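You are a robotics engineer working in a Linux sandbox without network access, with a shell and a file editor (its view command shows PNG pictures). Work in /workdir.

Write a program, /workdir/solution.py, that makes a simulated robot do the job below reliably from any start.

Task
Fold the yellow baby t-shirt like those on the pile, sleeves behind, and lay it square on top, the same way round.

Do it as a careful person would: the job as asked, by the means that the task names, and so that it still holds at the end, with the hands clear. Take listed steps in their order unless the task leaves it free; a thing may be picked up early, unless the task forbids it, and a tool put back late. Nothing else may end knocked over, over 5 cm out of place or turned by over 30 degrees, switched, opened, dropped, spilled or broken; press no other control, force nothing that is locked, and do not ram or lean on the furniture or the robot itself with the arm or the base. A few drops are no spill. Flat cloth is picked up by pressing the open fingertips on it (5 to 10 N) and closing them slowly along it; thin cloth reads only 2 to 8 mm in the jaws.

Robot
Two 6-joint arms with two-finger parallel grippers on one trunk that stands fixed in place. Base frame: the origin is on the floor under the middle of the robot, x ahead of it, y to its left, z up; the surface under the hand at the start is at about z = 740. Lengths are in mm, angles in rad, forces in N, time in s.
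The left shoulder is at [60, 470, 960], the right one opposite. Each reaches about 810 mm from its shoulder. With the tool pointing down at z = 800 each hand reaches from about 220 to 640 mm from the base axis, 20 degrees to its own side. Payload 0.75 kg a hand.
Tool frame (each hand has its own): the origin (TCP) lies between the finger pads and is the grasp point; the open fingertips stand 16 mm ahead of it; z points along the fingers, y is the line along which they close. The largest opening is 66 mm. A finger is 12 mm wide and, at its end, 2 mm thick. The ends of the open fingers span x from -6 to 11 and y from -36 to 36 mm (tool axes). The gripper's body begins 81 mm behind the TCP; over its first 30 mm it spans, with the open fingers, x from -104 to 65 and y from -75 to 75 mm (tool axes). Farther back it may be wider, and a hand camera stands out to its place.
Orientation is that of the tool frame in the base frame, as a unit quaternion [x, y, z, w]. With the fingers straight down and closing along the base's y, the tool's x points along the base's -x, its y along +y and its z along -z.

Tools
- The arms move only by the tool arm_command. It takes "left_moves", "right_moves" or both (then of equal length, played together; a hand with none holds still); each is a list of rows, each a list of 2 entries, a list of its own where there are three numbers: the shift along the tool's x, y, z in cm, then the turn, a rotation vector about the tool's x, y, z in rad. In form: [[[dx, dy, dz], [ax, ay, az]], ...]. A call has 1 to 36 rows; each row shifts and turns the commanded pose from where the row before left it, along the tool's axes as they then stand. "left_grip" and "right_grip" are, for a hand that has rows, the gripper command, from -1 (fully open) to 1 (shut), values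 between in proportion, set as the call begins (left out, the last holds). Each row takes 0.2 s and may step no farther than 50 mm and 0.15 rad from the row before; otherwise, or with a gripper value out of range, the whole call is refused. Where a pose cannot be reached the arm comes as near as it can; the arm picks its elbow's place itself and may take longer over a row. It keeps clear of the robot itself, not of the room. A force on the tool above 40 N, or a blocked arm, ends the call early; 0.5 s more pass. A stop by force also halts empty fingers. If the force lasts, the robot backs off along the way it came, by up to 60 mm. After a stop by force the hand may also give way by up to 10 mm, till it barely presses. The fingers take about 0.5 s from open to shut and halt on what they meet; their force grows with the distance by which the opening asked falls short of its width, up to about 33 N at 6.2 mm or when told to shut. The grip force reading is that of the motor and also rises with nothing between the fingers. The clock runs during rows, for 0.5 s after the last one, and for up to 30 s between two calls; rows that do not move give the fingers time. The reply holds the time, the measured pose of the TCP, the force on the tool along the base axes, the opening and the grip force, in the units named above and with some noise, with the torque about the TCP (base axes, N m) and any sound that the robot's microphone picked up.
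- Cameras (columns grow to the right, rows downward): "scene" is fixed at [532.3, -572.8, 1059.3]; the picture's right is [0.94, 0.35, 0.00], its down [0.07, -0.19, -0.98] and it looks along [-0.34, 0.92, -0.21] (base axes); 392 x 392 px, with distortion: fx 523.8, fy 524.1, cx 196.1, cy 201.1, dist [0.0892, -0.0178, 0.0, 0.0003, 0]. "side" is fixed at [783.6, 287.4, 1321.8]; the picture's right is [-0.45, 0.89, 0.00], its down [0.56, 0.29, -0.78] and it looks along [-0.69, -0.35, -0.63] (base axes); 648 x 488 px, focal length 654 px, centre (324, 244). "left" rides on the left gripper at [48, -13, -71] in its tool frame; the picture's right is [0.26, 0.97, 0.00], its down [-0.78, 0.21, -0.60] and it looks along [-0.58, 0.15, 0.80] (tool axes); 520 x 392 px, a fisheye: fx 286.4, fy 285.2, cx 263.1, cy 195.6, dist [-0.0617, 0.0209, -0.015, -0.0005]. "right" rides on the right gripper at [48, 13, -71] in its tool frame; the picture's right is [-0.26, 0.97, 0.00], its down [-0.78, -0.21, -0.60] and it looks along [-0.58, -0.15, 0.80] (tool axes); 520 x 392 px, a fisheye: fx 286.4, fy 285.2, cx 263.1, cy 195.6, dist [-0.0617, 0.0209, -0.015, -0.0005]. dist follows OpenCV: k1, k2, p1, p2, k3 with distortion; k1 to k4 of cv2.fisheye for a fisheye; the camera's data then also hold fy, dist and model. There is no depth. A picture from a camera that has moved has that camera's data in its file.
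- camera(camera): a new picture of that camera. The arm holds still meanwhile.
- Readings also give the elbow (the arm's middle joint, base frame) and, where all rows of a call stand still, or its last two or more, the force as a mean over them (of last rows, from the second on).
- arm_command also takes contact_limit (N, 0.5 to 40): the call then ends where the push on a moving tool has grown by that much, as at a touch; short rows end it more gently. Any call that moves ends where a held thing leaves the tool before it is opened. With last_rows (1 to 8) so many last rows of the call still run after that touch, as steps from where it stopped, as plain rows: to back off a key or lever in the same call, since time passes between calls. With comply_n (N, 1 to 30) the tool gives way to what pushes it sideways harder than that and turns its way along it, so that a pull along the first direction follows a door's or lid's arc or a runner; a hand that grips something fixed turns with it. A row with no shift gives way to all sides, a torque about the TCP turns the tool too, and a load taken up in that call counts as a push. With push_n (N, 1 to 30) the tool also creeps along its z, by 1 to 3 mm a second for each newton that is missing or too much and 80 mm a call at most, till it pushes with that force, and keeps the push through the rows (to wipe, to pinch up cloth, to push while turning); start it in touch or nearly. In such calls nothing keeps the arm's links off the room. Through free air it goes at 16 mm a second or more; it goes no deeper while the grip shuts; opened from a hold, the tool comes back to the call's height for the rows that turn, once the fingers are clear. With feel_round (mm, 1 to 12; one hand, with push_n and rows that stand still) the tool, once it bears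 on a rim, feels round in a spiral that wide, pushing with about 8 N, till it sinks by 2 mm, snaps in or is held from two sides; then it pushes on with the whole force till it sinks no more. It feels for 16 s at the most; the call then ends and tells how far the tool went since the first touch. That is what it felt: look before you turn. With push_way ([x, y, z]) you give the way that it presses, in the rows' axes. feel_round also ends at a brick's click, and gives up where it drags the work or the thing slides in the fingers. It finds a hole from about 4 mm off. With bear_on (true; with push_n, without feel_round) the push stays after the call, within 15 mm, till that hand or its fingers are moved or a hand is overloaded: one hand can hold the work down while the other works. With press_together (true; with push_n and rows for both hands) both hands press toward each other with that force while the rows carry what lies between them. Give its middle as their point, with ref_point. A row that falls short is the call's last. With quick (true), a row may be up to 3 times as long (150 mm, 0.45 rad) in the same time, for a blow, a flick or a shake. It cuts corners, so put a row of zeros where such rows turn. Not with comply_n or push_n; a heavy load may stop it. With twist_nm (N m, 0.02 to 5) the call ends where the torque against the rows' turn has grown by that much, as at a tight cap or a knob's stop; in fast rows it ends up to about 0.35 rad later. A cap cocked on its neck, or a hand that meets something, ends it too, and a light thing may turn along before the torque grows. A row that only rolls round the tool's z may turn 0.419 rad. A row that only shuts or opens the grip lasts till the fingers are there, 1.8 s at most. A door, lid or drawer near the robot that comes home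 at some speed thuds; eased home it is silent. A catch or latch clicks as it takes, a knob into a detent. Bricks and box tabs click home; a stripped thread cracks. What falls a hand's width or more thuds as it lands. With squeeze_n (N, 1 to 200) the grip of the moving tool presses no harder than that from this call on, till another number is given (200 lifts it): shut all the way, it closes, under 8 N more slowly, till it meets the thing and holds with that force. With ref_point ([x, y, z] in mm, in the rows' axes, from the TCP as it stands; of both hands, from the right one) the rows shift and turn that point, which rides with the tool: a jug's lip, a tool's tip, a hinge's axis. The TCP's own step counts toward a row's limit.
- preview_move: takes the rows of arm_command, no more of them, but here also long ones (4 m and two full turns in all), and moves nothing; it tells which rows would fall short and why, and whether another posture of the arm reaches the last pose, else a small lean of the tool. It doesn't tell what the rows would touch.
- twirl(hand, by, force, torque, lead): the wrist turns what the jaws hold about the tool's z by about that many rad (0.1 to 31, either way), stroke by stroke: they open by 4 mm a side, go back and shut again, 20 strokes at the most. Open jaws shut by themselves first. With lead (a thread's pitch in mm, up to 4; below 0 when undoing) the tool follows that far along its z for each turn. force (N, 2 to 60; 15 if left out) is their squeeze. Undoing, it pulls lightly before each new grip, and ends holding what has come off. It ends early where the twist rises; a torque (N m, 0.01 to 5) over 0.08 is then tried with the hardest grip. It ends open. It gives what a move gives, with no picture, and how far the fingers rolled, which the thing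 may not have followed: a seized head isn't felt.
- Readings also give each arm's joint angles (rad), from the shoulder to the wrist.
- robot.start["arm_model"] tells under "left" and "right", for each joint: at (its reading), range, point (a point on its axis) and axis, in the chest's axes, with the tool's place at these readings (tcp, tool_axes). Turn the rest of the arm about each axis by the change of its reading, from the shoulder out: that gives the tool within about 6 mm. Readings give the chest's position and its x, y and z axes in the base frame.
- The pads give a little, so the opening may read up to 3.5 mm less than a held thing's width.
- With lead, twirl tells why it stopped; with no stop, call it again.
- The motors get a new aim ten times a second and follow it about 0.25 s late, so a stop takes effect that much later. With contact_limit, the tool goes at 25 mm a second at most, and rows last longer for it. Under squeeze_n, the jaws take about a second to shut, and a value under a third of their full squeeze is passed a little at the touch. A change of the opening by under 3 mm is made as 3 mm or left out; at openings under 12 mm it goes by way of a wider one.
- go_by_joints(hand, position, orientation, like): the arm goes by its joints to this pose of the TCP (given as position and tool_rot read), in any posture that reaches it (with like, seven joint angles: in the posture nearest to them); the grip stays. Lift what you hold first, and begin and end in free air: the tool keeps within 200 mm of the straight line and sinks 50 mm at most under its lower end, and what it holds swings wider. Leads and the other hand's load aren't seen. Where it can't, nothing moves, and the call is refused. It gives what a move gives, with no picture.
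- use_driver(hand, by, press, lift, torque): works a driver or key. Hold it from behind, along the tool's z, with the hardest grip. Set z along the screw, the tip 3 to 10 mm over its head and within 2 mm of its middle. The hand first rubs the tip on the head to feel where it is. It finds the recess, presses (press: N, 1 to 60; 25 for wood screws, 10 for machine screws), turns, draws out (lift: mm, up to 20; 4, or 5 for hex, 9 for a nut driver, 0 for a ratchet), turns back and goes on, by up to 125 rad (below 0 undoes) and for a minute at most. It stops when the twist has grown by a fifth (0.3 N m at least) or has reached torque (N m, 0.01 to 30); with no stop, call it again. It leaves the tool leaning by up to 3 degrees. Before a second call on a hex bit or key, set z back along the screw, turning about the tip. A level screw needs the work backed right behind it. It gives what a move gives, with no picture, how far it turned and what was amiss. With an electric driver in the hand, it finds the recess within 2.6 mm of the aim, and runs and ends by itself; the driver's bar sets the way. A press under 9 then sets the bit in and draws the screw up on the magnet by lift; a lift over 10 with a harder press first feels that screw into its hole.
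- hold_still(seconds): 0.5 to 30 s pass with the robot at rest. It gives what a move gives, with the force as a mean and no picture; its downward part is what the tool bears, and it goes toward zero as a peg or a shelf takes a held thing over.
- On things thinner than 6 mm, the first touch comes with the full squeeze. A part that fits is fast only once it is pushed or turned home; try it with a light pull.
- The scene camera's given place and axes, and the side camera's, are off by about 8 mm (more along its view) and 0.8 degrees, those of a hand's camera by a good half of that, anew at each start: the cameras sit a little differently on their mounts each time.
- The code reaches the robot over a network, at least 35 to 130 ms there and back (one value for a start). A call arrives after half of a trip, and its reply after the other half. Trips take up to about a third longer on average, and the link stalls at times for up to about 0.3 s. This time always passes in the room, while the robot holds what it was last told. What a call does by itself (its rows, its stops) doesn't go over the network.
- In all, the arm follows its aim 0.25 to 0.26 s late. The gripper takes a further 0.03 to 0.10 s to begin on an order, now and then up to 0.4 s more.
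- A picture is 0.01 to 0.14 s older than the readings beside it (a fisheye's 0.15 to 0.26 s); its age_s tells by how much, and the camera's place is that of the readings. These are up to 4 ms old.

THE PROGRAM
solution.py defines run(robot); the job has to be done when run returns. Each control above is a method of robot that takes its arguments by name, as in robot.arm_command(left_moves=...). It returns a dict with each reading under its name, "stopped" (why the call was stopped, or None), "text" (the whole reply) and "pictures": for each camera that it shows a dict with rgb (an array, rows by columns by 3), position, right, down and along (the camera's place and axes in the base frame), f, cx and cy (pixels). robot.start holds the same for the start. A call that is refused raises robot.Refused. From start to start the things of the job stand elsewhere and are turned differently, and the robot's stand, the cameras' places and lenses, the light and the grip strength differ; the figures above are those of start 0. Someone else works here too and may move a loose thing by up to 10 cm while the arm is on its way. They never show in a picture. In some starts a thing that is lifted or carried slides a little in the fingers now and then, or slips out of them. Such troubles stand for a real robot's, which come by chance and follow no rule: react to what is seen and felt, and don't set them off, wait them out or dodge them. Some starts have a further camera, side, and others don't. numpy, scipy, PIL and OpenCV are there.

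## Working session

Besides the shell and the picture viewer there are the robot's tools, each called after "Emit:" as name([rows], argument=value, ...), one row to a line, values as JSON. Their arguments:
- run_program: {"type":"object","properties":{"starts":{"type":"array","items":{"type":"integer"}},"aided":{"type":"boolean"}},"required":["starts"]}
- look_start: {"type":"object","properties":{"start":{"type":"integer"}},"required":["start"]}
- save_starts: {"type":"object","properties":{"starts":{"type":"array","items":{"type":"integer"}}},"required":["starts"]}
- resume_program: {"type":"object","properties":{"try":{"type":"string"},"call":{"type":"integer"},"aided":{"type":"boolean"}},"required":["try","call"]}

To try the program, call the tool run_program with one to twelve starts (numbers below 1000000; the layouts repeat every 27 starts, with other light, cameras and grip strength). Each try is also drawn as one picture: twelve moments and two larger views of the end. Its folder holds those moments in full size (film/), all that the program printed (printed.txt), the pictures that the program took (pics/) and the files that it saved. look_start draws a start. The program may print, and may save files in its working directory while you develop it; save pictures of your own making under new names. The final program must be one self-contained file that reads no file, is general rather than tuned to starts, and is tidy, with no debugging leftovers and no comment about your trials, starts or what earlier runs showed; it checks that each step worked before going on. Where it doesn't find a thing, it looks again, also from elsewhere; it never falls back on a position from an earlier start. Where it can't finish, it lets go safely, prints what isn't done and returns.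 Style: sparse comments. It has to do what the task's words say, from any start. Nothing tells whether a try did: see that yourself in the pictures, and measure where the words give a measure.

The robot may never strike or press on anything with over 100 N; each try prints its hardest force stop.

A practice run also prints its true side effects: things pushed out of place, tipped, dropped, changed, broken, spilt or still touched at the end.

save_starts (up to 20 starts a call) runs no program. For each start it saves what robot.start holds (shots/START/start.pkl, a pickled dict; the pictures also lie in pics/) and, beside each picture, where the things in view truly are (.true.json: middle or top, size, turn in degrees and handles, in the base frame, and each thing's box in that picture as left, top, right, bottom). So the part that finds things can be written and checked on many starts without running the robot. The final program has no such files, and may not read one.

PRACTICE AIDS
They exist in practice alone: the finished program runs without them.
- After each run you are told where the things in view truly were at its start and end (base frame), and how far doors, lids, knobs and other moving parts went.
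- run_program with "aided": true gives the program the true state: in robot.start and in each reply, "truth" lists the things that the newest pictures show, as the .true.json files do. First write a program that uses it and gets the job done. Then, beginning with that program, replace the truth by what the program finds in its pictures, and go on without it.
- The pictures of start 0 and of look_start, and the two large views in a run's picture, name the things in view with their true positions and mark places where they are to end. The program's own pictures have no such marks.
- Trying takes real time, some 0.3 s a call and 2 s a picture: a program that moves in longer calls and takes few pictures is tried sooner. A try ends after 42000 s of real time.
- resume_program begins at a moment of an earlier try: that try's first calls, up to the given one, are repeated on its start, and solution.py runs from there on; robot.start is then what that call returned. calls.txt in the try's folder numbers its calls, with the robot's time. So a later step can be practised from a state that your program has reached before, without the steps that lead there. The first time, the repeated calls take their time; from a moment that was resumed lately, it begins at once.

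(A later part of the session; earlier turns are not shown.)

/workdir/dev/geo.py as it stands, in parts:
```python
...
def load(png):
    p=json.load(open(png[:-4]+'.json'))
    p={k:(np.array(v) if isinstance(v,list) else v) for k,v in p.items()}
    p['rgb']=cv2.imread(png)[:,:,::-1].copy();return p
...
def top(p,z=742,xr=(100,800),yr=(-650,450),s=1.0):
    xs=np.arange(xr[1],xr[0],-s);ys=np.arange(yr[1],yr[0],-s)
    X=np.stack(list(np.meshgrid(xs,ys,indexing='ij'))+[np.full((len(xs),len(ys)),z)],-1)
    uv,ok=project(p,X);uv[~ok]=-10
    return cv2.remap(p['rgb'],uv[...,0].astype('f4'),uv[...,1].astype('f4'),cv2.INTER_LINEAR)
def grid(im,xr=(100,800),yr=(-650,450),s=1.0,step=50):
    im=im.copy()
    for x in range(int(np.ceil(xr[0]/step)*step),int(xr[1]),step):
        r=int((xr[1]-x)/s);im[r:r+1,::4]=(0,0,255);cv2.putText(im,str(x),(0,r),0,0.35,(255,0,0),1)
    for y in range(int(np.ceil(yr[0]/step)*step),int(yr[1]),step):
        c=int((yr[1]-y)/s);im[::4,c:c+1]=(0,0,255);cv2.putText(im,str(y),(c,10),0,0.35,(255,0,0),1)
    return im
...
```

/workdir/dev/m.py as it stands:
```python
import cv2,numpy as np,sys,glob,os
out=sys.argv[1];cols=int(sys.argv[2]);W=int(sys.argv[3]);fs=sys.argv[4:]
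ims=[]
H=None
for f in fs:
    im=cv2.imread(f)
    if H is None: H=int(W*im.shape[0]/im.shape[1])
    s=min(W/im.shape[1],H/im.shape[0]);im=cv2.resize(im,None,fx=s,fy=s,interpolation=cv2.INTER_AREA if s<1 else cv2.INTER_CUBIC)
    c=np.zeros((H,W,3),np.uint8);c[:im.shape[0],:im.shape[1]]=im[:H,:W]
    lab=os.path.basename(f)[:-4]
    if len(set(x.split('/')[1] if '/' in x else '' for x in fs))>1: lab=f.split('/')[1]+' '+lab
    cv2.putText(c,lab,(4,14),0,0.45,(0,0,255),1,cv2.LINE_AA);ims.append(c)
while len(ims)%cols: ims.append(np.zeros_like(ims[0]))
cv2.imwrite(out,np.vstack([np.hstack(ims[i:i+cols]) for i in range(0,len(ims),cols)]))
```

```bash
cd /workdir; cat > dev/lib.py <<'E'
import numpy as np, time, pickle
from scipy.spatial.transform import Rotation as Rot, Slerp
DOWN=Rot.from_quat([0,1,0,0]); ZERO=[[0,0,0],[0,0,0]]
TIP=np.array([0,0,16.]); TZ=742.
SH={'left':np.array([60,470.]),'right':np.array([60,-470.])}
SG={'left':1,'right':-1}; OTHER={'left':'right','right':'left'}
def ori(yaw=0,pitch=0,roll=0):
    return Rot.from_euler('ZYX',[yaw,-pitch,roll],degrees=True)*DOWN
def A(*a): return np.array(a,float)
def span(h,p,R):
    return np.linalg.norm(p-R.apply([0,0,216])-A(*SH[h],960))
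def lean(h,p,R,lim=572):
    if span(h,p,R)<=lim: return R
    d=p[:2]-SH[h];d/=np.linalg.norm(d);ax=A(d[1],-d[0],0)
    an=np.radians(np.arange(0,70,0.25));Q=Rot.from_rotvec(an[:,None]*ax)*R
    s=np.linalg.norm(p-Q.apply([0,0,216])-A(*SH[h],960),axis=1)
    if s.min()>lim: print('FAR',h,p.round(),s.min().round())
    return Q[int(np.argmax(s<=max(lim,s.min())))]
class Bot:
    def __init__(s,robot):
        s.robot=robot; s.r=robot.start; s.cmd={}
        for h in SH: s.sync(h)
    def tip(s,h):
        R=Rot.from_quat(s.r[h+'_tool_rot']); return np.array(s.r[h+'_position'])+R.apply(TIP),R
    def sync(s,h): s.cmd[h]=s.tip(h)
    def call(s,tag='',**k):
        s.r=s.robot.arm_command(**k)
        o='%-5s t=%.1f'%(tag,s.r['time'])
        for h in SH:
            if h+'_moves' in k:
                p,R=s.tip(h)
                o+=' | %s %s e%s %.1f F%s op %.1f'%(h[0],p.round().astype(int),(p-s.cmd[h][0]).round().astype(int),np.degrees((R*s.cmd[h][1].inv()).magnitude()),np.round(s.r[h+'_wrist_force']).astype(int),s.r[h+'_opening'])
        extra=[l for l in s.r['text'].split('\n') if not l.startswith(('time:','left_','right_','chest ','left joints','right joints'))]
        print(o,s.r['stopped'] or '',*extra)
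        if extra or s.r['stopped']:
            for h in SH:
                if h+'_moves' in k: s.sync(h)
        return s.r
    def go(s,tag='go',step=30,grip=None,**ways):
        opts={k:ways.pop(k) for k in list(ways) if k not in SH}
        ways={h:(w if isinstance(w,list) else [w]) for h,w in ways.items()}
        poses={h:[s.cmd[h]] for h in ways};nom={h:s.cmd[h] for h in ways}
        for i in range(len(next(iter(ways.values())))):
            n=max(1,*[int(np.ceil(np.linalg.norm(w[i][0]-nom[h][0])/step)) for h,w in ways.items()])
            while True:
                new={}
                for h,w in ways.items():
                    p0,R0=nom[h];p1,R1=w[i];rv=(R0.inv()*R1).as_rotvec()
                    new[h]=[(p0+(p1-p0)*j/n,lean(h,p0+(p1-p0)*j/n,R0*Rot.from_rotvec(rv*j/n))) for j in range(1,n+1)]
                if all((a[1].inv()*c[1]).magnitude()<0.14 for h in ways for a,c in zip([poses[h][-1]]+new[h],new[h])) or n>60: break
                n+=1
            for h in ways: poses[h]+=new[h];nom[h]=ways[h][i]
        N=len(next(iter(poses.values())))-1
        for i in range(0,N,36):
            k={}
            for h in ways:
                P=[s.cmd[h]]+poses[h][i+1:i+37]
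                k[h+'_moves']=[[(a[1].inv().apply(c[0]-c[1].apply(TIP)-a[0]+a[1].apply(TIP))/10).tolist(),(a[1].inv()*c[1]).as_rotvec().tolist()] for a,c in zip(P,P[1:])]
                s.cmd[h]=P[-1]
                if grip is not None: k[h+'_grip']=grip
            s.call(tag,**k,**opts)
    def fix(s,**t):
        s.go('fix',**{h:(s.cmd[h][0]+(p-s.tip(h)[0])*A(1,1,0),s.cmd[h][1]) for h,p in t.items()})
    def grip(s,hs,g,n=1,**o):
        s.call('grip',**{h+'_moves':[ZERO]*n for h in hs},**{h+'_grip':g for h in hs},**o)
    def pinch(s,*hs,force=6,steps=(1,),n=8):
        way=np.mean([s.cmd[h][1].inv().apply([0,0,-1]) for h in hs],0).tolist()
        for k in range(3):
            s.call('push',**{h+'_moves':[ZERO]*(n if k==0 else 4) for h in hs},push_n=force,push_way=way)
            if all(s.r[h+'_wrist_force'][2]>4.5 for h in hs): break
        for g in steps: s.grip(hs,g,1)
        for h in hs:
            p,R=s.tip(h); s.cmd[h]=(A(*s.cmd[h][0][:2],p[2]-10),s.cmd[h][1])
    def pic(s,*cams):
        for c in cams: r=s.robot.camera(camera=c)
        return r
    def truth(s):
        t=[t for t in s.robot.camera(camera='side')['truth'] if t['name']=='baby t-shirt']
        print({k:t[0][k] for k in ('own_corners','neck','top_z')} if t else None); return t[0] if t else None
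def mk(o,a):
    U=A(np.cos(np.radians(a)),np.sin(np.radians(a)),0);V=A(-U[1],U[0],0);o=A(o[0],o[1],TZ)
    return lambda u,v,z=0:o+u*U+v*V+A(0,0,z)
def frame(t):
    c=np.array(t['own_corners']);n=np.array(t['neck']);h=(c[0]+c[1])/2
    U=(n-h)*A(1,1,0);U/=np.linalg.norm(U);a=np.degrees(np.arctan2(U[1],U[0]))
    return mk(h-4*U,a),a
def shirt(b): return [t for t in b.r['truth'] if t['name']=='baby t-shirt'][0]
def seq(L): return {h:[x[h] for x in L] for h in L[0]}
def look(b):
    b.go(grip=-1,right=(A(390,-200,990),ori(10,-35)),left=(A(390,200,990),ori(-10,-35)),step=45)
    b.pic('left','right');return b.truth()
E
cat > dev/mk.py <<'E'
import sys,json,glob
tab={}
for f in glob.glob('shots/*/pics/000_scene.json'):
    tab[tuple(json.load(open(f))['position'])]=int(f.split('/')[1])
s=open('dev/lib.py').read()+f'\nTAB={tab!r}\ndef sid(robot): return TAB.get(tuple(float(x) for x in robot.start["pictures"]["scene"]["position"]))\n'
for f in sys.argv[1:]: s+=open(f).read()
open('solution.py','w').write(s)
E
cat > dev/e4.py <<'E'
def grab(b,at,pre=0.0):
    b.go(grip=pre,step=45,**at(90));b.go(**at(8))
    b.fix(**{h:v[0] for h,v in at(0).items()})
    b.pinch(*at(0));b.pic(*at(0))
def under(b,P,a,sg,up,lay,w=81,u0=36):
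    far='left' if sg>0 else 'right';near=OTHER[far]
    def at(dv,z):
        return {far:(P(312,sg*(w-dv),z),ori(a-20*sg,25)),near:(P(u0,sg*(w-dv),z),ori(a+25*sg,8))}
    grab(b,lambda z:at(0,z))
    b.go('lift',step=25,**seq([at(*q) for q in up]))
    b.pic('side','left','right')
    b.go('lay',step=20,**seq([at(*q) for q in lay]))
    b.pic('side','left','right')
    b.grip(['left','right'],0.1,1)
    b.go('up',**at(lay[-1][0]-15,70))
    look(b)
    return lay[-1][0]
def v1(b):
    P,a=frame(shirt(b))
    up=[(25,70),(80,130),(135,150)];lay=[(50,55),(10,25),(-30,4)]
    d=under(b,P,a,-1,up,lay)
    under(b,mk(P(0,-15),a),a,1,up,lay)
def v2(b):
    P,a=frame(shirt(b))
    up=[(25,70),(70,125)];lay=[(10,60),(-30,25),(-70,4)]
    d=under(b,P,a,-1,up,lay)
    under(b,mk(P(0,-55),a),a,1,up,lay)
def v3(b):
    P,a=frame(shirt(b));sg=-1
    def line(Q,a,dv,z,k=1):
        return {'right':(Q(312,-(81-dv),z),ori(a+20*k,25*k)),'left':(Q(36,-(81-dv),z),ori(a-25*k,8*k))}
    grab(b,lambda z:line(P,a,0,z))
    def mid(c,a,z):
        Q=mk(c,a);return {'right':(Q(138,0,z),ori(a)),'left':(Q(-138,0,z),ori(a))}
    b.go('lift',step=25,**seq([line(P,a,25,70),line(P,a,80,150),mid((420,20),-15,230),mid((470,40),-45,290),mid((560,30),-85,290)]))
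    b.pic('side','left','right')
    b.go('lay',step=25,**seq([mid((470,30),-85,150),mid((380,30),-85,55),mid((340,30),-85,25),mid((305,30),-85,4)]))
    b.pic('side','left','right')
    b.grip(['left','right'],0.1,1)
    b.go('up',**mid((290,30),-85,70))
    look(b)
    Q=mk(mk((315,30),-85)(-174,81),-85)
    def at(dv,z): return {'right':(Q(312,81-dv,z),ori(-85)),'left':(Q(30,81-dv,z),ori(-85))}
    grab(b,lambda z:at(0,z))
    b.go('lift',step=25,**seq([at(*q) for q in [(25,70),(80,130),(135,150)]]))
    b.pic('side','left','right')
    b.go('lay',step=20,**seq([at(*q) for q in [(50,55),(10,25),(-30,4)]]))
    b.grip(['left','right'],0.1,1)
    b.go('up',**at(-45,70))
    look(b)
def v4(b):
    P,a=frame(shirt(b))
    def hem(P,a,z,H=110): return dict(left=(P(24,H,z),ori(a,-10)),right=(P(24,-H,z),ori(a,-10)))
    grab(b,lambda z:hem(P,a,z))
    b.go('drag',step=20,**seq([hem(P,a,8,98),hem(mk(P(0,60),a-10),a-10,8,98),hem(mk(P(0,110),a-20),a-20,4,98)]))
    b.pic('side')
    b.grip(['left','right'],0,1)
    b.go('up',**hem(mk(P(0,110),a-20),a-20,70,98))
    look(b)
def run(robot):
    {335:v1,470:v2,281:v3,200:v4}[sid(robot)](Bot(robot))
E
python3 dev/mk.py dev/e4.py
```

```text
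(no output)
```

Emit:
run_program(starts=[335,470,281,200], aided=true)

```text
start 335: the program ran to its end; ended at 43 s after 42 calls; force stops 0; side effects: none; picture: runs/009_start335/film.png
truly, at the start (base frame, mm): baby t-shirt middle [414.0, 14.0, 742.0], its own corners (two of the hem, then the upper outer ends) [[235.0, 153.0, 742.0], [229.0, -116.0, 744.0], [496.0, -197.0, 743.0], [506.0, 221.0, 743.0]], the middle of its top edge [574.0, 10.0, 742.0], 100% lying open; folded baby t-shirt middle [405.0, -369.0, 770.0], turned -97.0 degrees; folded baby t-shirt middle [401.0, -383.0, 750.0], turned -100.0 degrees
truly, at the end (base frame, mm): baby t-shirt middle [411.0, 13.0, 747.0], its own corners (two of the hem, then the upper outer ends) [[239.0, 127.0, 742.0], [236.0, -49.0, 742.0], [486.0, -48.0, 741.0], [512.0, 42.0, 741.0]], the middle of its top edge [565.0, 3.0, 742.0], 68% lying open; folded baby t-shirt middle [405.0, -369.0, 770.0], turned -97.0 degrees; folded baby t-shirt middle [401.0, -383.0, 750.0], turned -100.0 degrees
.8 
fix   t=4.1 | l [263 -62 751] e[ 3 -1  1] 0.7 F[ 1 -3  1] op 32.8 | r [537 -69 749] e[-4  5 -1] 0.5 F[-1 -1  2] op 32.8 
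push  t=6.3 | l [265 -64 743] e[ 4 -3 -7] 1.4 F[0 1 8] op 33.2 | r [540 -66 748] e[ 0  8 -2] 1.0 F[-6 -5  9] op 32.8 
grip  t=11.9 | l [266 -65 742] e[ 6 -4 -8] 1.7 F[ 2 -3 12] op 4.8 | r [542 -65 748] e[ 1  9 -2] 1.2 F[-1  0  5] op 4.0 
lift  t=14.8 | l [264  72 886] e[-1  0 -6] 1.1 F[ 3 -6 -1] op 4.0 | r [537  64 883] e[-4 -1 -9] 1.6 F[-5 -5  0] op 2.4 
lay   t=18.2 | l [264 -87 745] e[ 3  6 -1] 1.1 F[-3  9  3] op 4.0 | r [535 -85 750] e[-2 15  4] 1.4 F[3 7 4] op 2.4 
grip  t=20.2 | l [263 -90 745] e[ 2  3 -1] 0.9 F[0 3 2] op 30.4 | r [535 -85 751] e[-2 15  5] 1.6 F[1 1 0] op 29.2 
up    t=21.4 | l [ 261 -101  792] e[  0   7 -20] 1.9 F[ 2 -4 -3] op 30.4 | r [ 535 -113  801] e[ -2   3 -11] 0.8 F[ 5  6 -2] op 29.6 
go    t=23.8 | l [388 201 983] e[-2  1 -7] 0.6 F[-4  3 -2] op 66.0 | r [ 392 -199  985] e[ 2  1 -5] 0.7 F[-2 -3 -3] op 66.0 
{'own_corners': [[230.0, 111.0, 749.0], [244.0, -65.0, 742.0], [488.0, -70.0, 741.0], [501.0, 183.0, 743.0]], 'neck': [566.0, -26.0, 742.0], 'top_z': 765.0}
go    t=26.2 | l [540  77 837] e[-1  1  5] 0.4 F[1 0 1] op 32.8 | r [264  83 833] e[-2 -1  1] 0.7 F[-4 -9  0] op 32.8 
go    t=27.4 | l [541  78 755] e[-1  1  5] 0.3 F[-1  0  2] op 32.8 | r [264  83 750] e[-1 -1  0] 0.7 F[-4 -8  1] op 32.8 
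fix   t=28.2 | l [540  78 752] e[-2  2  2] 0.3 F[-3  4  2] op 32.8 | r [265  85 750] e[-2  0  0] 0.5 F[-3 -9  2] op 32.8 
push  t=30.3 | l [544  75 744] e[ 2 -1 -6] 0.7 F[-5  4  7] op 32.8 | r [267  90 745] e[ 0  5 -5] 1.1 F[ 0 -2  8] op 32.8 
grip  t=31.5 | l [546  74 744] e[ 3 -2 -6] 1.1 F[-2  2  6] op 2.8 | r [268  91 745] e[ 1  6 -5] 1.6 F[-1  1 11] op 1.6 
lift  t=34.4 | l [536 -56 883] e[-2  3 -9] 1.2 F[ 3 -2  0] op 2.4 | r [260 -52 885] e[-2 -1 -7] 0.4 F[2 7 0] op 1.6 
lay   t=37.9 | l [538 100 745] e[-4 -7 -1] 0.5 F[ 4 -5  1] op 2.4 | r [269 110 747] e[ 3 -4  1] 0.4 F[ -2 -10   4] op 1.6 
grip  t=39.0 | l [540 105 743] e[-2 -2 -3] 0.3 F[ 5 -5  0] op 29.6 | r [268 114 748] e[1 0 2] 0.7 F[0 2 4] op 29.6 
up    t=40.2 | l [539 120 801] e[ -4  -2 -11] 0.8 F[ 6 -5 -3] op 29.6 | r [268 123 794] e[  1  -5 -18] 1.2 F[ 2  6 -2] op 29.6 
go    t=42.6 | l [389 199 982] e[-1 -1 -8] 0.8 F[-1  1 -2] op 65.6 | r [ 388 -203  987] e[-2 -3 -3] 0.5 F[-8 -4 -2] op 65.6 
{'own_corners': [[239.0, 127.0, 742.0], [236.0, -49.0, 742.0], [486.0, -48.0, 741.0], [512.0, 42.0, 741.0]], 'neck': [565.0, 3.0, 742.0], 'top_z': 766.0}

start 470: the program ran to its end; ended at 51 s after 42 calls; force stops 0; side effects: none; picture: runs/009_start470/film.png
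truly, at the start (base frame, mm): baby t-shirt middle [414.0, 14.0, 742.0], its own corners (two of the hem, then the upper outer ends) [[235.0, 153.0, 742.0], [229.0, -116.0, 744.0], [496.0, -197.0, 743.0], [506.0, 221.0, 743.0]], the middle of its top edge [574.0, 10.0, 742.0], 100% lying open; folded baby t-shirt middle [405.0, -369.0, 770.0], turned -97.0 degrees; folded baby t-shirt middle [401.0, -383.0, 750.0], turned -100.0 degrees
truly, at the end (base frame, mm): baby t-shirt middle [403.0, 19.0, 746.0], its own corners (two of the hem, then the upper outer ends) [[235.0, 113.0, 742.0], [230.0, -57.0, 742.0], [485.0, -13.0, 741.0], [476.0, 28.0, 742.0]], the middle of its top edge [559.0, 8.0, 742.0], 68% lying open; folded baby t-shirt middle [405.0, -369.0, 770.0], turned -97.0 degrees; folded baby t-shirt middle [401.0, -383.0, 750.0], turned -100.0 degrees
-2  1] op 33.1 
fix   t=4.3 | l [264 -61 752] e[5 0 2] 0.6 F[ 1 -3  1] op 33.1 | r [537 -68 749] e[ 1  5 -1] 0.6 F[3 3 1] op 33.1 
push  t=6.5 | l [265 -64 742] e[ 6 -2 -8] 1.1 F[1 0 8] op 33.1 | r [541 -65 748] e[ 4  8 -2] 1.1 F[-5 -4  8] op 32.8 
grip  t=12.0 | l [266 -63 742] e[ 7 -1 -8] 1.4 F[1 0 7] op 4.3 | r [542 -65 748] e[ 5  9 -2] 1.2 F[-2 -1  7] op 4.0 
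lift  t=14.4 | l [263   8 857] e[ -1   1 -10] 1.3 F[ 4 -7 -2] op 4.0 | r [539   2 848] e[  0   2 -19] 2.1 F[ 6  7 -1] op 2.2 
lay   t=17.6 | l [ 265 -128  746] e[5 5 0] 0.9 F[-1  4  2] op 4.0 | r [ 540 -125  751] e[ 3 15  5] 1.3 F[3 4 4] op 2.2 
grip  t=19.8 | l [ 264 -131  746] e[4 2 0] 0.7 F[1 0 5] op 29.9 | r [ 539 -125  751] e[ 3 16  5] 1.4 F[-2  0  1] op 29.2 
up    t=21.1 | l [ 260 -141  792] e[  0   7 -20] 2.1 F[ 2 -4 -2] op 29.9 | r [ 535 -151  802] e[ -1   4 -10] 0.9 F[ 5  5 -3] op 29.2 
go    t=23.9 | l [389 199 990] e[-1 -1  0] 0.3 F[-8  4 -2] op 65.9 | r [ 393 -197  986] e[ 3  3 -4] 0.6 F[-6 -3 -2] op 65.9 
{'own_corners': [[228.0, 69.0, 748.0], [245.0, -114.0, 742.0], [492.0, -72.0, 741.0], [497.0, 146.0, 743.0]], 'neck': [567.0, -60.0, 745.0], 'top_z': 763.0}
go    t=26.6 | l [540  41 834] e[0 4 2] 0.3 F[0 0 1] op 33.1 | r [270  42 834] e[ 5 -1  2] 0.7 F[-2 -8  1] op 33.1 
go    t=27.8 | l [542  40 750] e[1 4 0] 0.3 F[0 1 1] op 33.1 | r [273  49 754] e[9 6 4] 0.5 F[0 0 1] op 33.1 
fix   t=28.6 | l [538  38 748] e[-1  5 -2] 0.3 F[-5  6  2] op 33.1 | r [268  42 746] e[12  4 -4] 0.3 F[4 7 1] op 33.1 
push  t=30.8 | l [543  35 744] e[ 3  2 -6] 0.6 F[-5  5  7] op 33.1 | r [268  44 745] e[12  6 -5] 0.9 F[2 2 9] op 32.8 
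grip  t=36.3 | l [543  33 743] e[ 4  0 -7] 1.0 F[ 1 -1  6] op 4.0 | r [267  46 745] e[11  8 -5] 1.5 F[1 1 7] op 3.6 
lift  t=38.5 | l [537 -26 844] e[ -1   7 -23] 2.4 F[ 4 -5 -3] op 4.0 | r [268 -22 861] e[ 5  5 -6] 0.4 F[ 3  7 -1] op 2.2 
lay   t=41.6 | l [538  99 744] e[-4 -8 -2] 0.5 F[ 5 -5  0] op 4.0 | r [273 114 749] e[7 1 3] 0.6 F[ -2 -11   5] op 2.2 
grip  t=47.5 | l [539 103 743] e[-3 -4 -3] 0.4 F[ 4 -4 -1] op 29.9 | r [272 117 749] e[6 3 3] 0.4 F[-1 -4  2] op 30.2 
up    t=48.7 | l [539 120 802] e[ -3  -2 -10] 1.0 F[ 6 -5 -2] op 29.9 | r [272 128 798] e[  6  -1 -14] 1.4 F[ 4 11 -2] op 30.2 
go    t=51.1 | l [388 200 983] e[-2  0 -7] 1.1 F[-3  1 -2] op 65.9 | r [ 395 -198  989] e[ 5  2 -1] 0.6 F[-8 -6 -3] op 65.9 
{'own_corners': [[235.0, 113.0, 742.0], [230.0, -57.0, 742.0], [485.0, -13.0, 741.0], [476.0, 28.0, 742.0]], 'neck': [559.0, 8.0, 742.0], 'top_z': 762.0}

start 281: the program ran to its end; ended at 52 s after 39 calls; force stops 0; side effects: none; picture: runs/009_start281/film.png
truly, at the start (base frame, mm): baby t-shirt middle [414.0, 14.0, 742.0], its own corners (two of the hem, then the upper outer ends) [[235.0, 153.0, 742.0], [229.0, -116.0, 744.0], [496.0, -197.0, 743.0], [506.0, 221.0, 743.0]], the middle of its top edge [574.0, 10.0, 742.0], 100% lying open; folded baby t-shirt middle [405.0, -369.0, 770.0], turned -97.0 degrees; folded baby t-shirt middle [401.0, -383.0, 750.0], turned -100.0 degrees
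truly, at the end (base frame, mm): baby t-shirt middle [417.0, 25.0, 747.0], its own corners (two of the hem, then the upper outer ends) [[507.0, 207.0, 742.0], [346.0, 189.0, 741.0], [366.0, -77.0, 741.0], [470.0, -45.0, 741.0]], the middle of its top edge [435.0, -130.0, 742.0], 65% lying open; folded baby t-shirt middle [405.0, -369.0, 770.0], turned -97.0 degrees; folded baby t-shirt middle [401.0, -383.0, 750.0], turned -100.0 degrees
2 | l [263 -60 745] e[ 5 -1 -5] 0.8 F[ 3 -6 -1] op 33.0 | r [538 -70 751] e[1 2 1] 0.6 F[2 2 2] op 33.0 
push  t=6.3 | l [265 -64 742] e[ 7 -4 -8] 1.3 F[ 0  0 11] op 33.3 | r [540 -68 748] e[ 4  5 -2] 1.1 F[-5 -6  9] op 33.0 
grip  t=11.9 | l [266 -65 742] e[ 8 -5 -8] 1.6 F[ 2 -1 10] op 4.2 | r [539 -65 748] e[ 3  7 -2] 1.3 F[-3  0  6] op 3.4 
lift  t=17.9 | l [ 542  166 1030] e[-6 -1 -2] 0.7 F[-7  4 -3] op 3.8 | r [ 573 -106 1013] e[  1   2 -19] 1.8 F[ 3  2 -2] op 3.0 
lay   t=22.0 | l [297 165 744] e[ 4 -2 -2] 0.4 F[ 4 -3  1] op 4.2 | r [ 323 -105  746] e[6 3 0] 0.4 F[5 4 0] op 3.0 
grip  t=23.5 | l [295 164 743] e[ 2 -3 -3] 0.5 F[ 3 -3  1] op 30.1 | r [ 321 -105  746] e[4 3 0] 0.5 F[ 3  2 -1] op 30.1 
up    t=24.7 | l [279 167 806] e[ 1  0 -6] 0.4 F[ 4 -4 -3] op 30.1 | r [ 306 -107  807] e[ 4  0 -5] 0.5 F[ 5  5 -2] op 30.1 
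go    t=27.8 | l [388 200 990] e[-2  0  0] 0.5 F[-7  5 -3] op 65.9 | r [ 390 -198  989] e[ 0  2 -1] 0.6 F[-7 -5 -2] op 65.9 
{'own_corners': [[483.0, 221.0, 749.0], [330.0, 188.0, 742.0], [344.0, -75.0, 741.0], [591.0, -36.0, 747.0]], 'neck': [397.0, -134.0, 745.0], 'top_z': 764.0}
go    t=31.1 | l [460 186 824] e[-4 -2 -8] 0.9 F[ 7 -5 -2] op 33.0 | r [489 -95 833] e[ 1 -2  1] 0.9 F[-5 -5  1] op 33.0 
go    t=32.3 | l [464 183 754] e[ 0 -5  4] 0.6 F[0 0 2] op 33.0 | r [490 -94 750] e[2 0 0] 0.7 F[-7 -7  1] op 33.0 
fix   t=33.0 | l [463 188 750] e[-1 -4  0] 0.5 F[ 2 -2  0] op 33.0 | r [491 -92 750] e[4 1 0] 0.7 F[-3 -2  1] op 33.0 
push  t=35.2 | l [465 186 741] e[ 2 -6 -9] 1.1 F[-4  2 10] op 33.3 | r [493 -90 743] e[ 6  3 -7] 1.1 F[-6 -7 10] op 33.0 
grip  t=40.8 | l [466 185 741] e[ 2 -7 -9] 1.4 F[-3  0 10] op 5.4 | r [494 -88 743] e[ 7  5 -7] 1.4 F[-6 -5  7] op 4.8 
lift  t=43.7 | l [330 175 887] e[ 1 -1 -5] 0.3 F[ 3 -4 -1] op 3.2 | r [ 358 -105  886] e[ 4  1 -6] 0.8 F[ 5  6 -1] op 4.6 
lay   t=47.0 | l [489 186 746] e[-5 -4  0] 0.2 F[-6  3  2] op 3.2 | r [517 -88 746] e[-1  3  0] 0.8 F[-8 -6  2] op 4.6 
grip  t=48.0 | l [489 186 746] e[-5 -4  0] 0.3 F[-5  3  2] op 30.2 | r [520 -86 746] e[2 4 0] 0.8 F[-1  0  1] op 29.8 
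up    t=49.1 | l [501 191 796] e[ -8   0 -16] 1.6 F[ 0  0 -3] op 30.2 | r [532 -89 795] e[ -1   1 -17] 1.6 F[ 4  4 -3] op 29.6 
go    t=52.3 | l [388 199 979] e[ -2  -1 -11] 1.0 F[ 0 -2 -2] op 65.9 | r [ 394 -200  979] e[  4   0 -11] 1.7 F[ 3  1 -1] op 65.6 
{'own_corners': [[507.0, 207.0, 742.0], [346.0, 189.0, 741.0], [366.0, -77.0, 741.0], [470.0, -45.0, 741.0]], 'neck': [435.0, -130.0, 742.0], 'top_z': 762.0}

start 200: the program ran to its end; ended at 19 s after 15 calls; force stops 0; side effects: none; picture: runs/009_start200/film.png
truly, at the start (base frame, mm): baby t-shirt middle [414.0, 14.0, 742.0], its own corners (two of the hem, then the upper outer ends) [[235.0, 153.0, 742.0], [229.0, -116.0, 744.0], [496.0, -197.0, 743.0], [506.0, 221.0, 743.0]], the middle of its top edge [574.0, 10.0, 742.0], 100% lying open; folded baby t-shirt middle [405.0, -369.0, 770.0], turned -97.0 degrees; folded baby t-shirt middle [401.0, -383.0, 750.0], turned -100.0 degrees
truly, at the end (base frame, mm): baby t-shirt middle [400.0, 56.0, 742.0], its own corners (two of the hem, then the upper outer ends) [[282.0, 242.0, 742.0], [193.0, 13.0, 742.0], [404.0, -170.0, 743.0], [554.0, 219.0, 742.0]], the middle of its top edge [550.0, -2.0, 742.0], 100% lying open; folded baby t-shirt middle [405.0, -369.0, 770.0], turned -97.0 degrees; folded baby t-shirt middle [401.0, -383.0, 750.0], turned -100.0 degrees
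go    t=1.8 | l [261 126 836] e[ 6 -2  4] 1.2 F[ 0 -1  2] op 33.0 | r [254 -90 839] e[5 2 7] 0.9 F[1 0 2] op 33.0 
go    t=3.0 | l [261 126 755] e[ 6 -2  5] 1.1 F[0 0 2] op 33.0 | r [254 -89 757] e[5 3 7] 0.9 F[0 0 2] op 33.0 
fix   t=3.7 | l [254 129 751] e[ 6 -1  1] 0.7 F[ 2 -3 -1] op 33.0 | r [250 -94 752] e[6 1 2] 0.6 F[1 3 0] op 33.0 
push  t=5.9 | l [255 127 741] e[ 7 -3 -9] 1.2 F[-1  5 12] op 33.0 | r [251 -91 743] e[ 6  4 -7] 1.1 F[-2 -4 11] op 32.6 
grip  t=11.5 | l [255 126 741] e[ 7 -4 -9] 1.2 F[-2  3  9] op 5.4 | r [250 -88 743] e[ 6  7 -7] 1.6 F[-1 -2  9] op 4.1 
drag  t=14.0 | l [290 209 745] e[ 1 -2 -1] 0.2 F[ 2 -3 -4] op 3.1 | r [222  27 748] e[ 5 -1  2] 0.4 F[-2 -4  2] op 4.1 
grip  t=15.0 | l [290 209 745] e[ 1 -2 -1] 0.2 F[ 2 -2 -3] op 33.0 | r [222  27 748] e[ 5 -1  2] 0.4 F[-2 -7  1] op 33.0 
up    t=16.2 | l [286 213 808] e[-3  1 -4] 0.9 F[-1  0 -3] op 33.0 | r [220  23 800] e[  3  -6 -12] 1.6 F[ 0 -1 -3] op 33.0 
go    t=18.4 | l [390 199 993] e[ 0 -1  3] 0.3 F[-8  5 -3] op 66.0 | r [ 390 -200  992] e[0 0 2] 0.7 F[-8 -4 -2] op 66.0 
{'own_corners': [[282.0, 242.0, 742.0], [193.0, 13.0, 742.0], [404.0, -170.0, 743.0], [554.0, 219.0, 742.0]], 'neck': [550.0, -2.0, 742.0], 'top_z': 755.0}
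```

```bash
cd /workdir; ls -l --time-style=full-iso runs/009*/printed.txt
```

```text
-rw-r--r-- 1 agent agent 1228 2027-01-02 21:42:34.927682614 +0000 runs/009_start200/printed.txt
-rw-r--r-- 1 agent agent 2743 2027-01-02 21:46:54.187690630 +0000 runs/009_start281/printed.txt
-rw-r--r-- 1 agent agent 2735 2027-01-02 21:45:59.439688937 +0000 runs/009_start335/printed.txt
-rw-r--r-- 1 agent agent 2720 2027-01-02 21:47:22.787691514 +0000 runs/009_start470/printed.txt
```

```bash
cd /workdir; f(){ ls runs/$1/pics/*.png | tail -n +5; }; python3 dev/m.py dev/v.png 6 266 $(f 009_start335) $(f 009_start470); python3 dev/m.py dev/v2.png 6 266 $(f 009_start281) $(f 009_start200); python3 dev/m.py dev/v3.png 3 520 $(for s in 335 470 281 200; do f 009_start$s | tail -3; done)
```

```text
(no output)
```

View /workdir/dev/v.png

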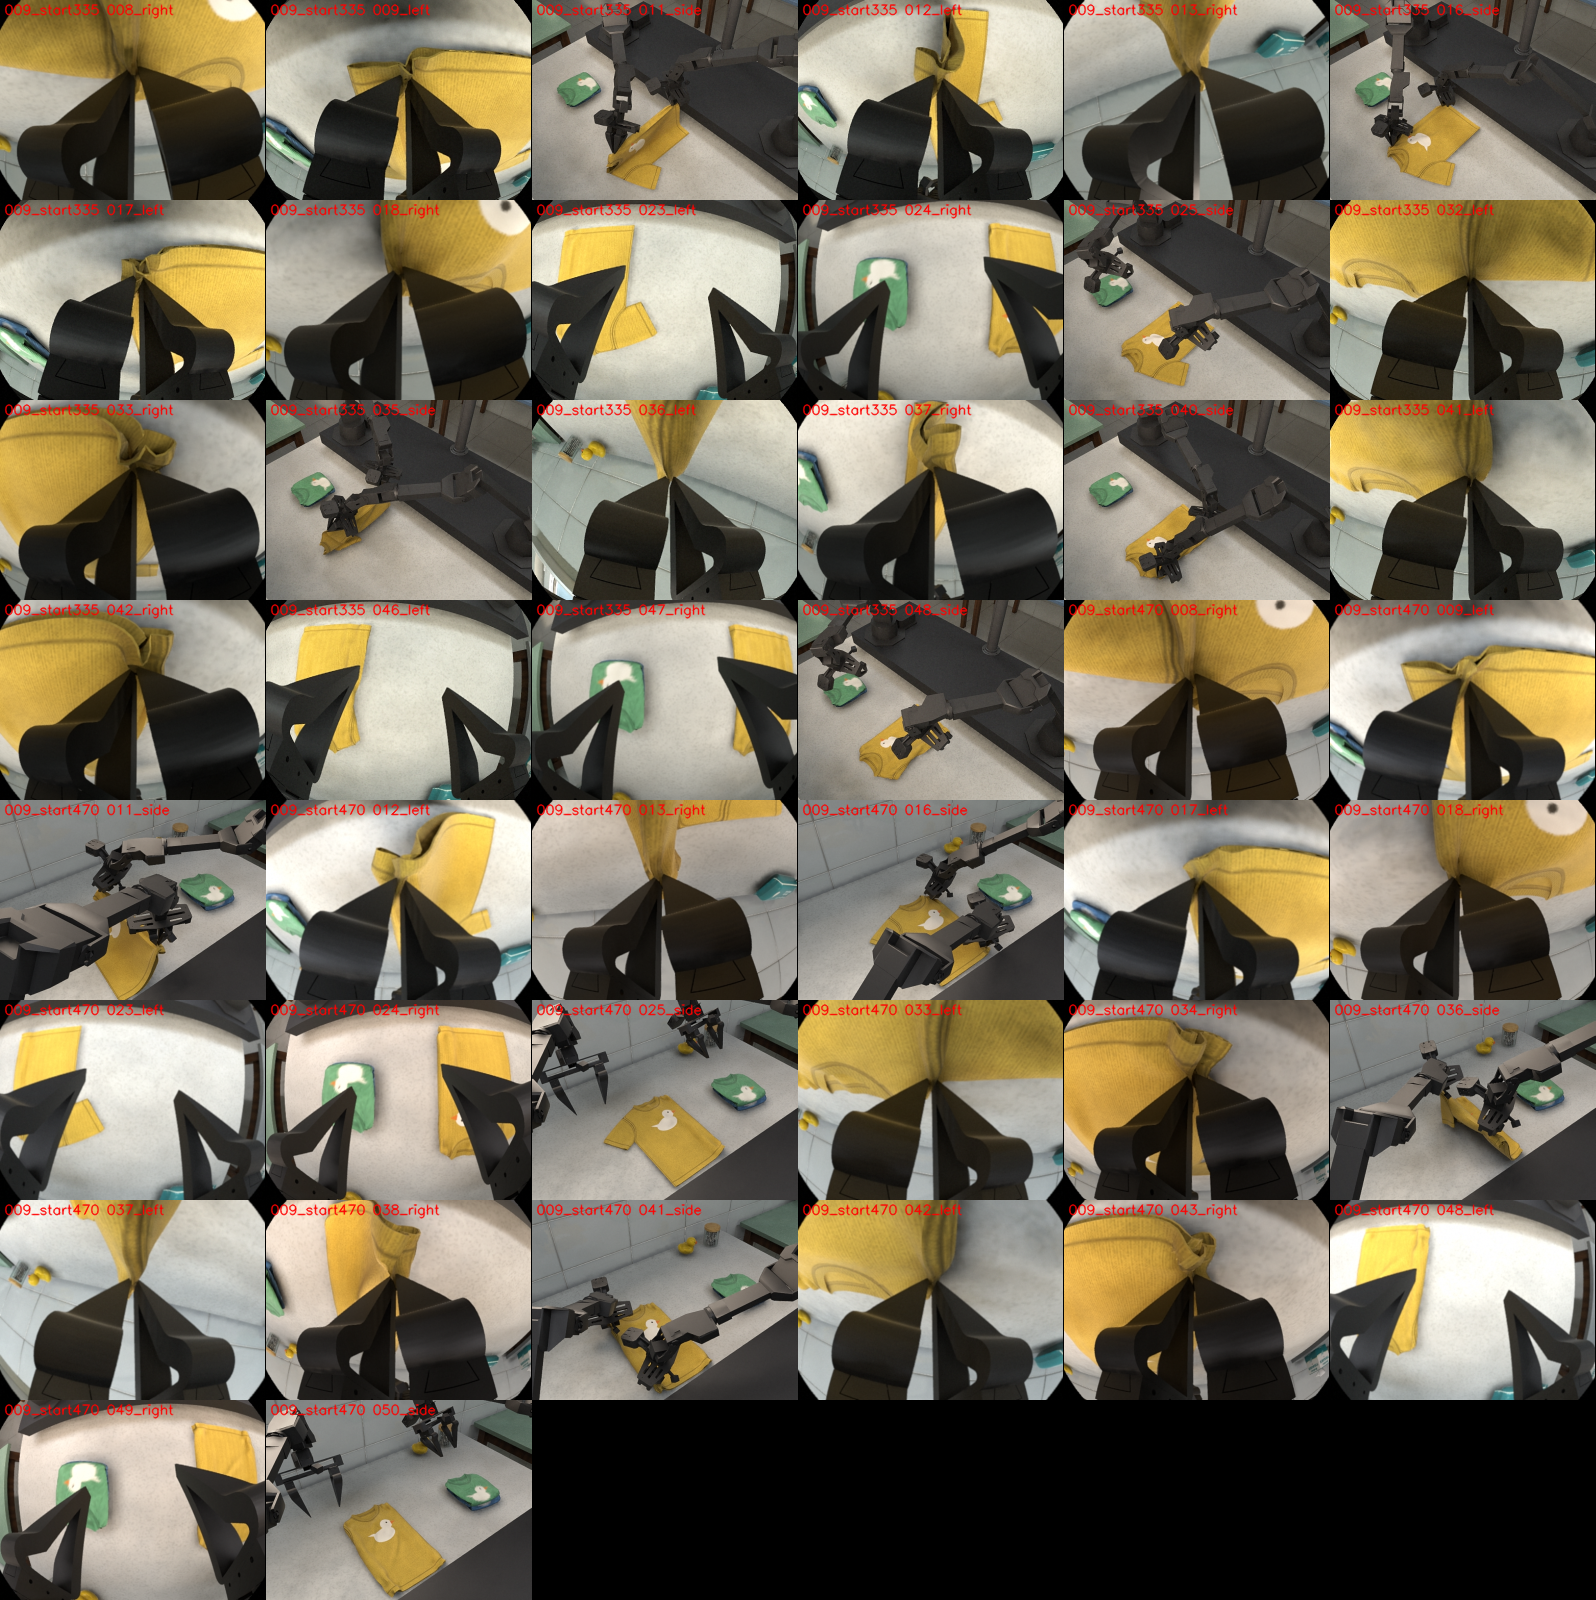

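View /workdir/dev/v3.png

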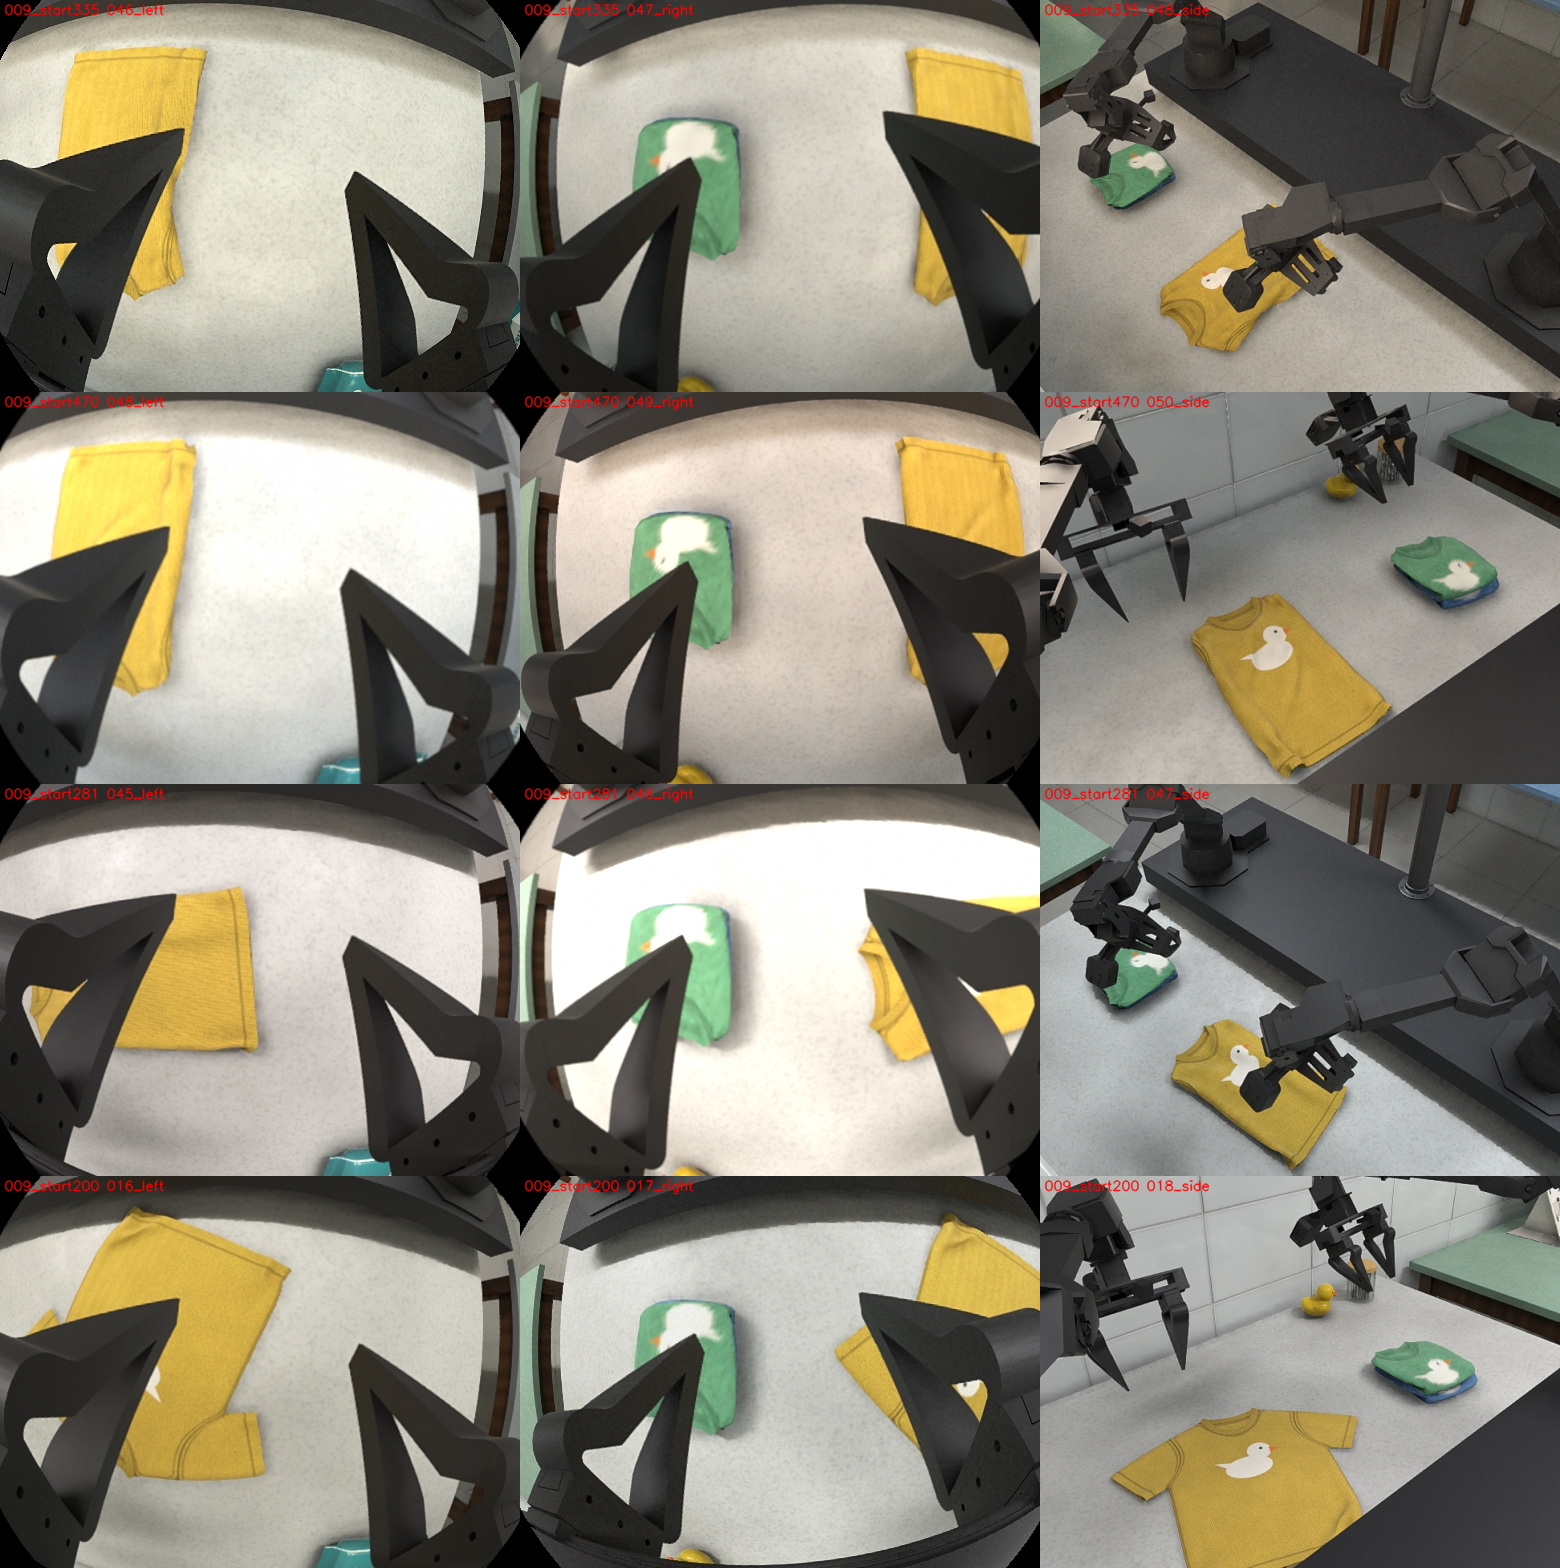

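```bash
cd /workdir; cat > dev/tv.py <<'E'
import sys;sys.path.insert(0,'dev')
from geo import *
out=sys.argv[1];x0,x1,y0,y1,sc,z=map(float,sys.argv[2:8]);cols=int(sys.argv[8]);ims=[]
for f in sys.argv[9:]:
    im=grid(top(load(f),z,(x0,x1),(y0,y1),sc),(x0,x1),(y0,y1),sc,50)
    cv2.putText(im,f.split('/')[1]+' '+f.split('/')[-1],(30,im.shape[0]-8),0,0.5,(255,0,0),1,cv2.LINE_AA);ims.append(im)
while len(ims)%cols: ims.append(ims[0]*0)
cv2.imwrite(out,np.vstack([np.hstack(ims[i:i+cols]) for i in range(0,len(ims),cols)])[:,:,::-1])
E
python3 dev/tv.py dev/v.png 180 640 -200 260 0.8 748 2 runs/009_start470/pics/050_side.png runs/009_start470/pics/025_side.png runs/009_start281/pics/047_side.png runs/009_start335/pics/048_side.png; tail -3 runs/009_start470/calls.txt
```

```text
40 51.2 s camera
41 51.3 s camera
42 51.4 s camera
```

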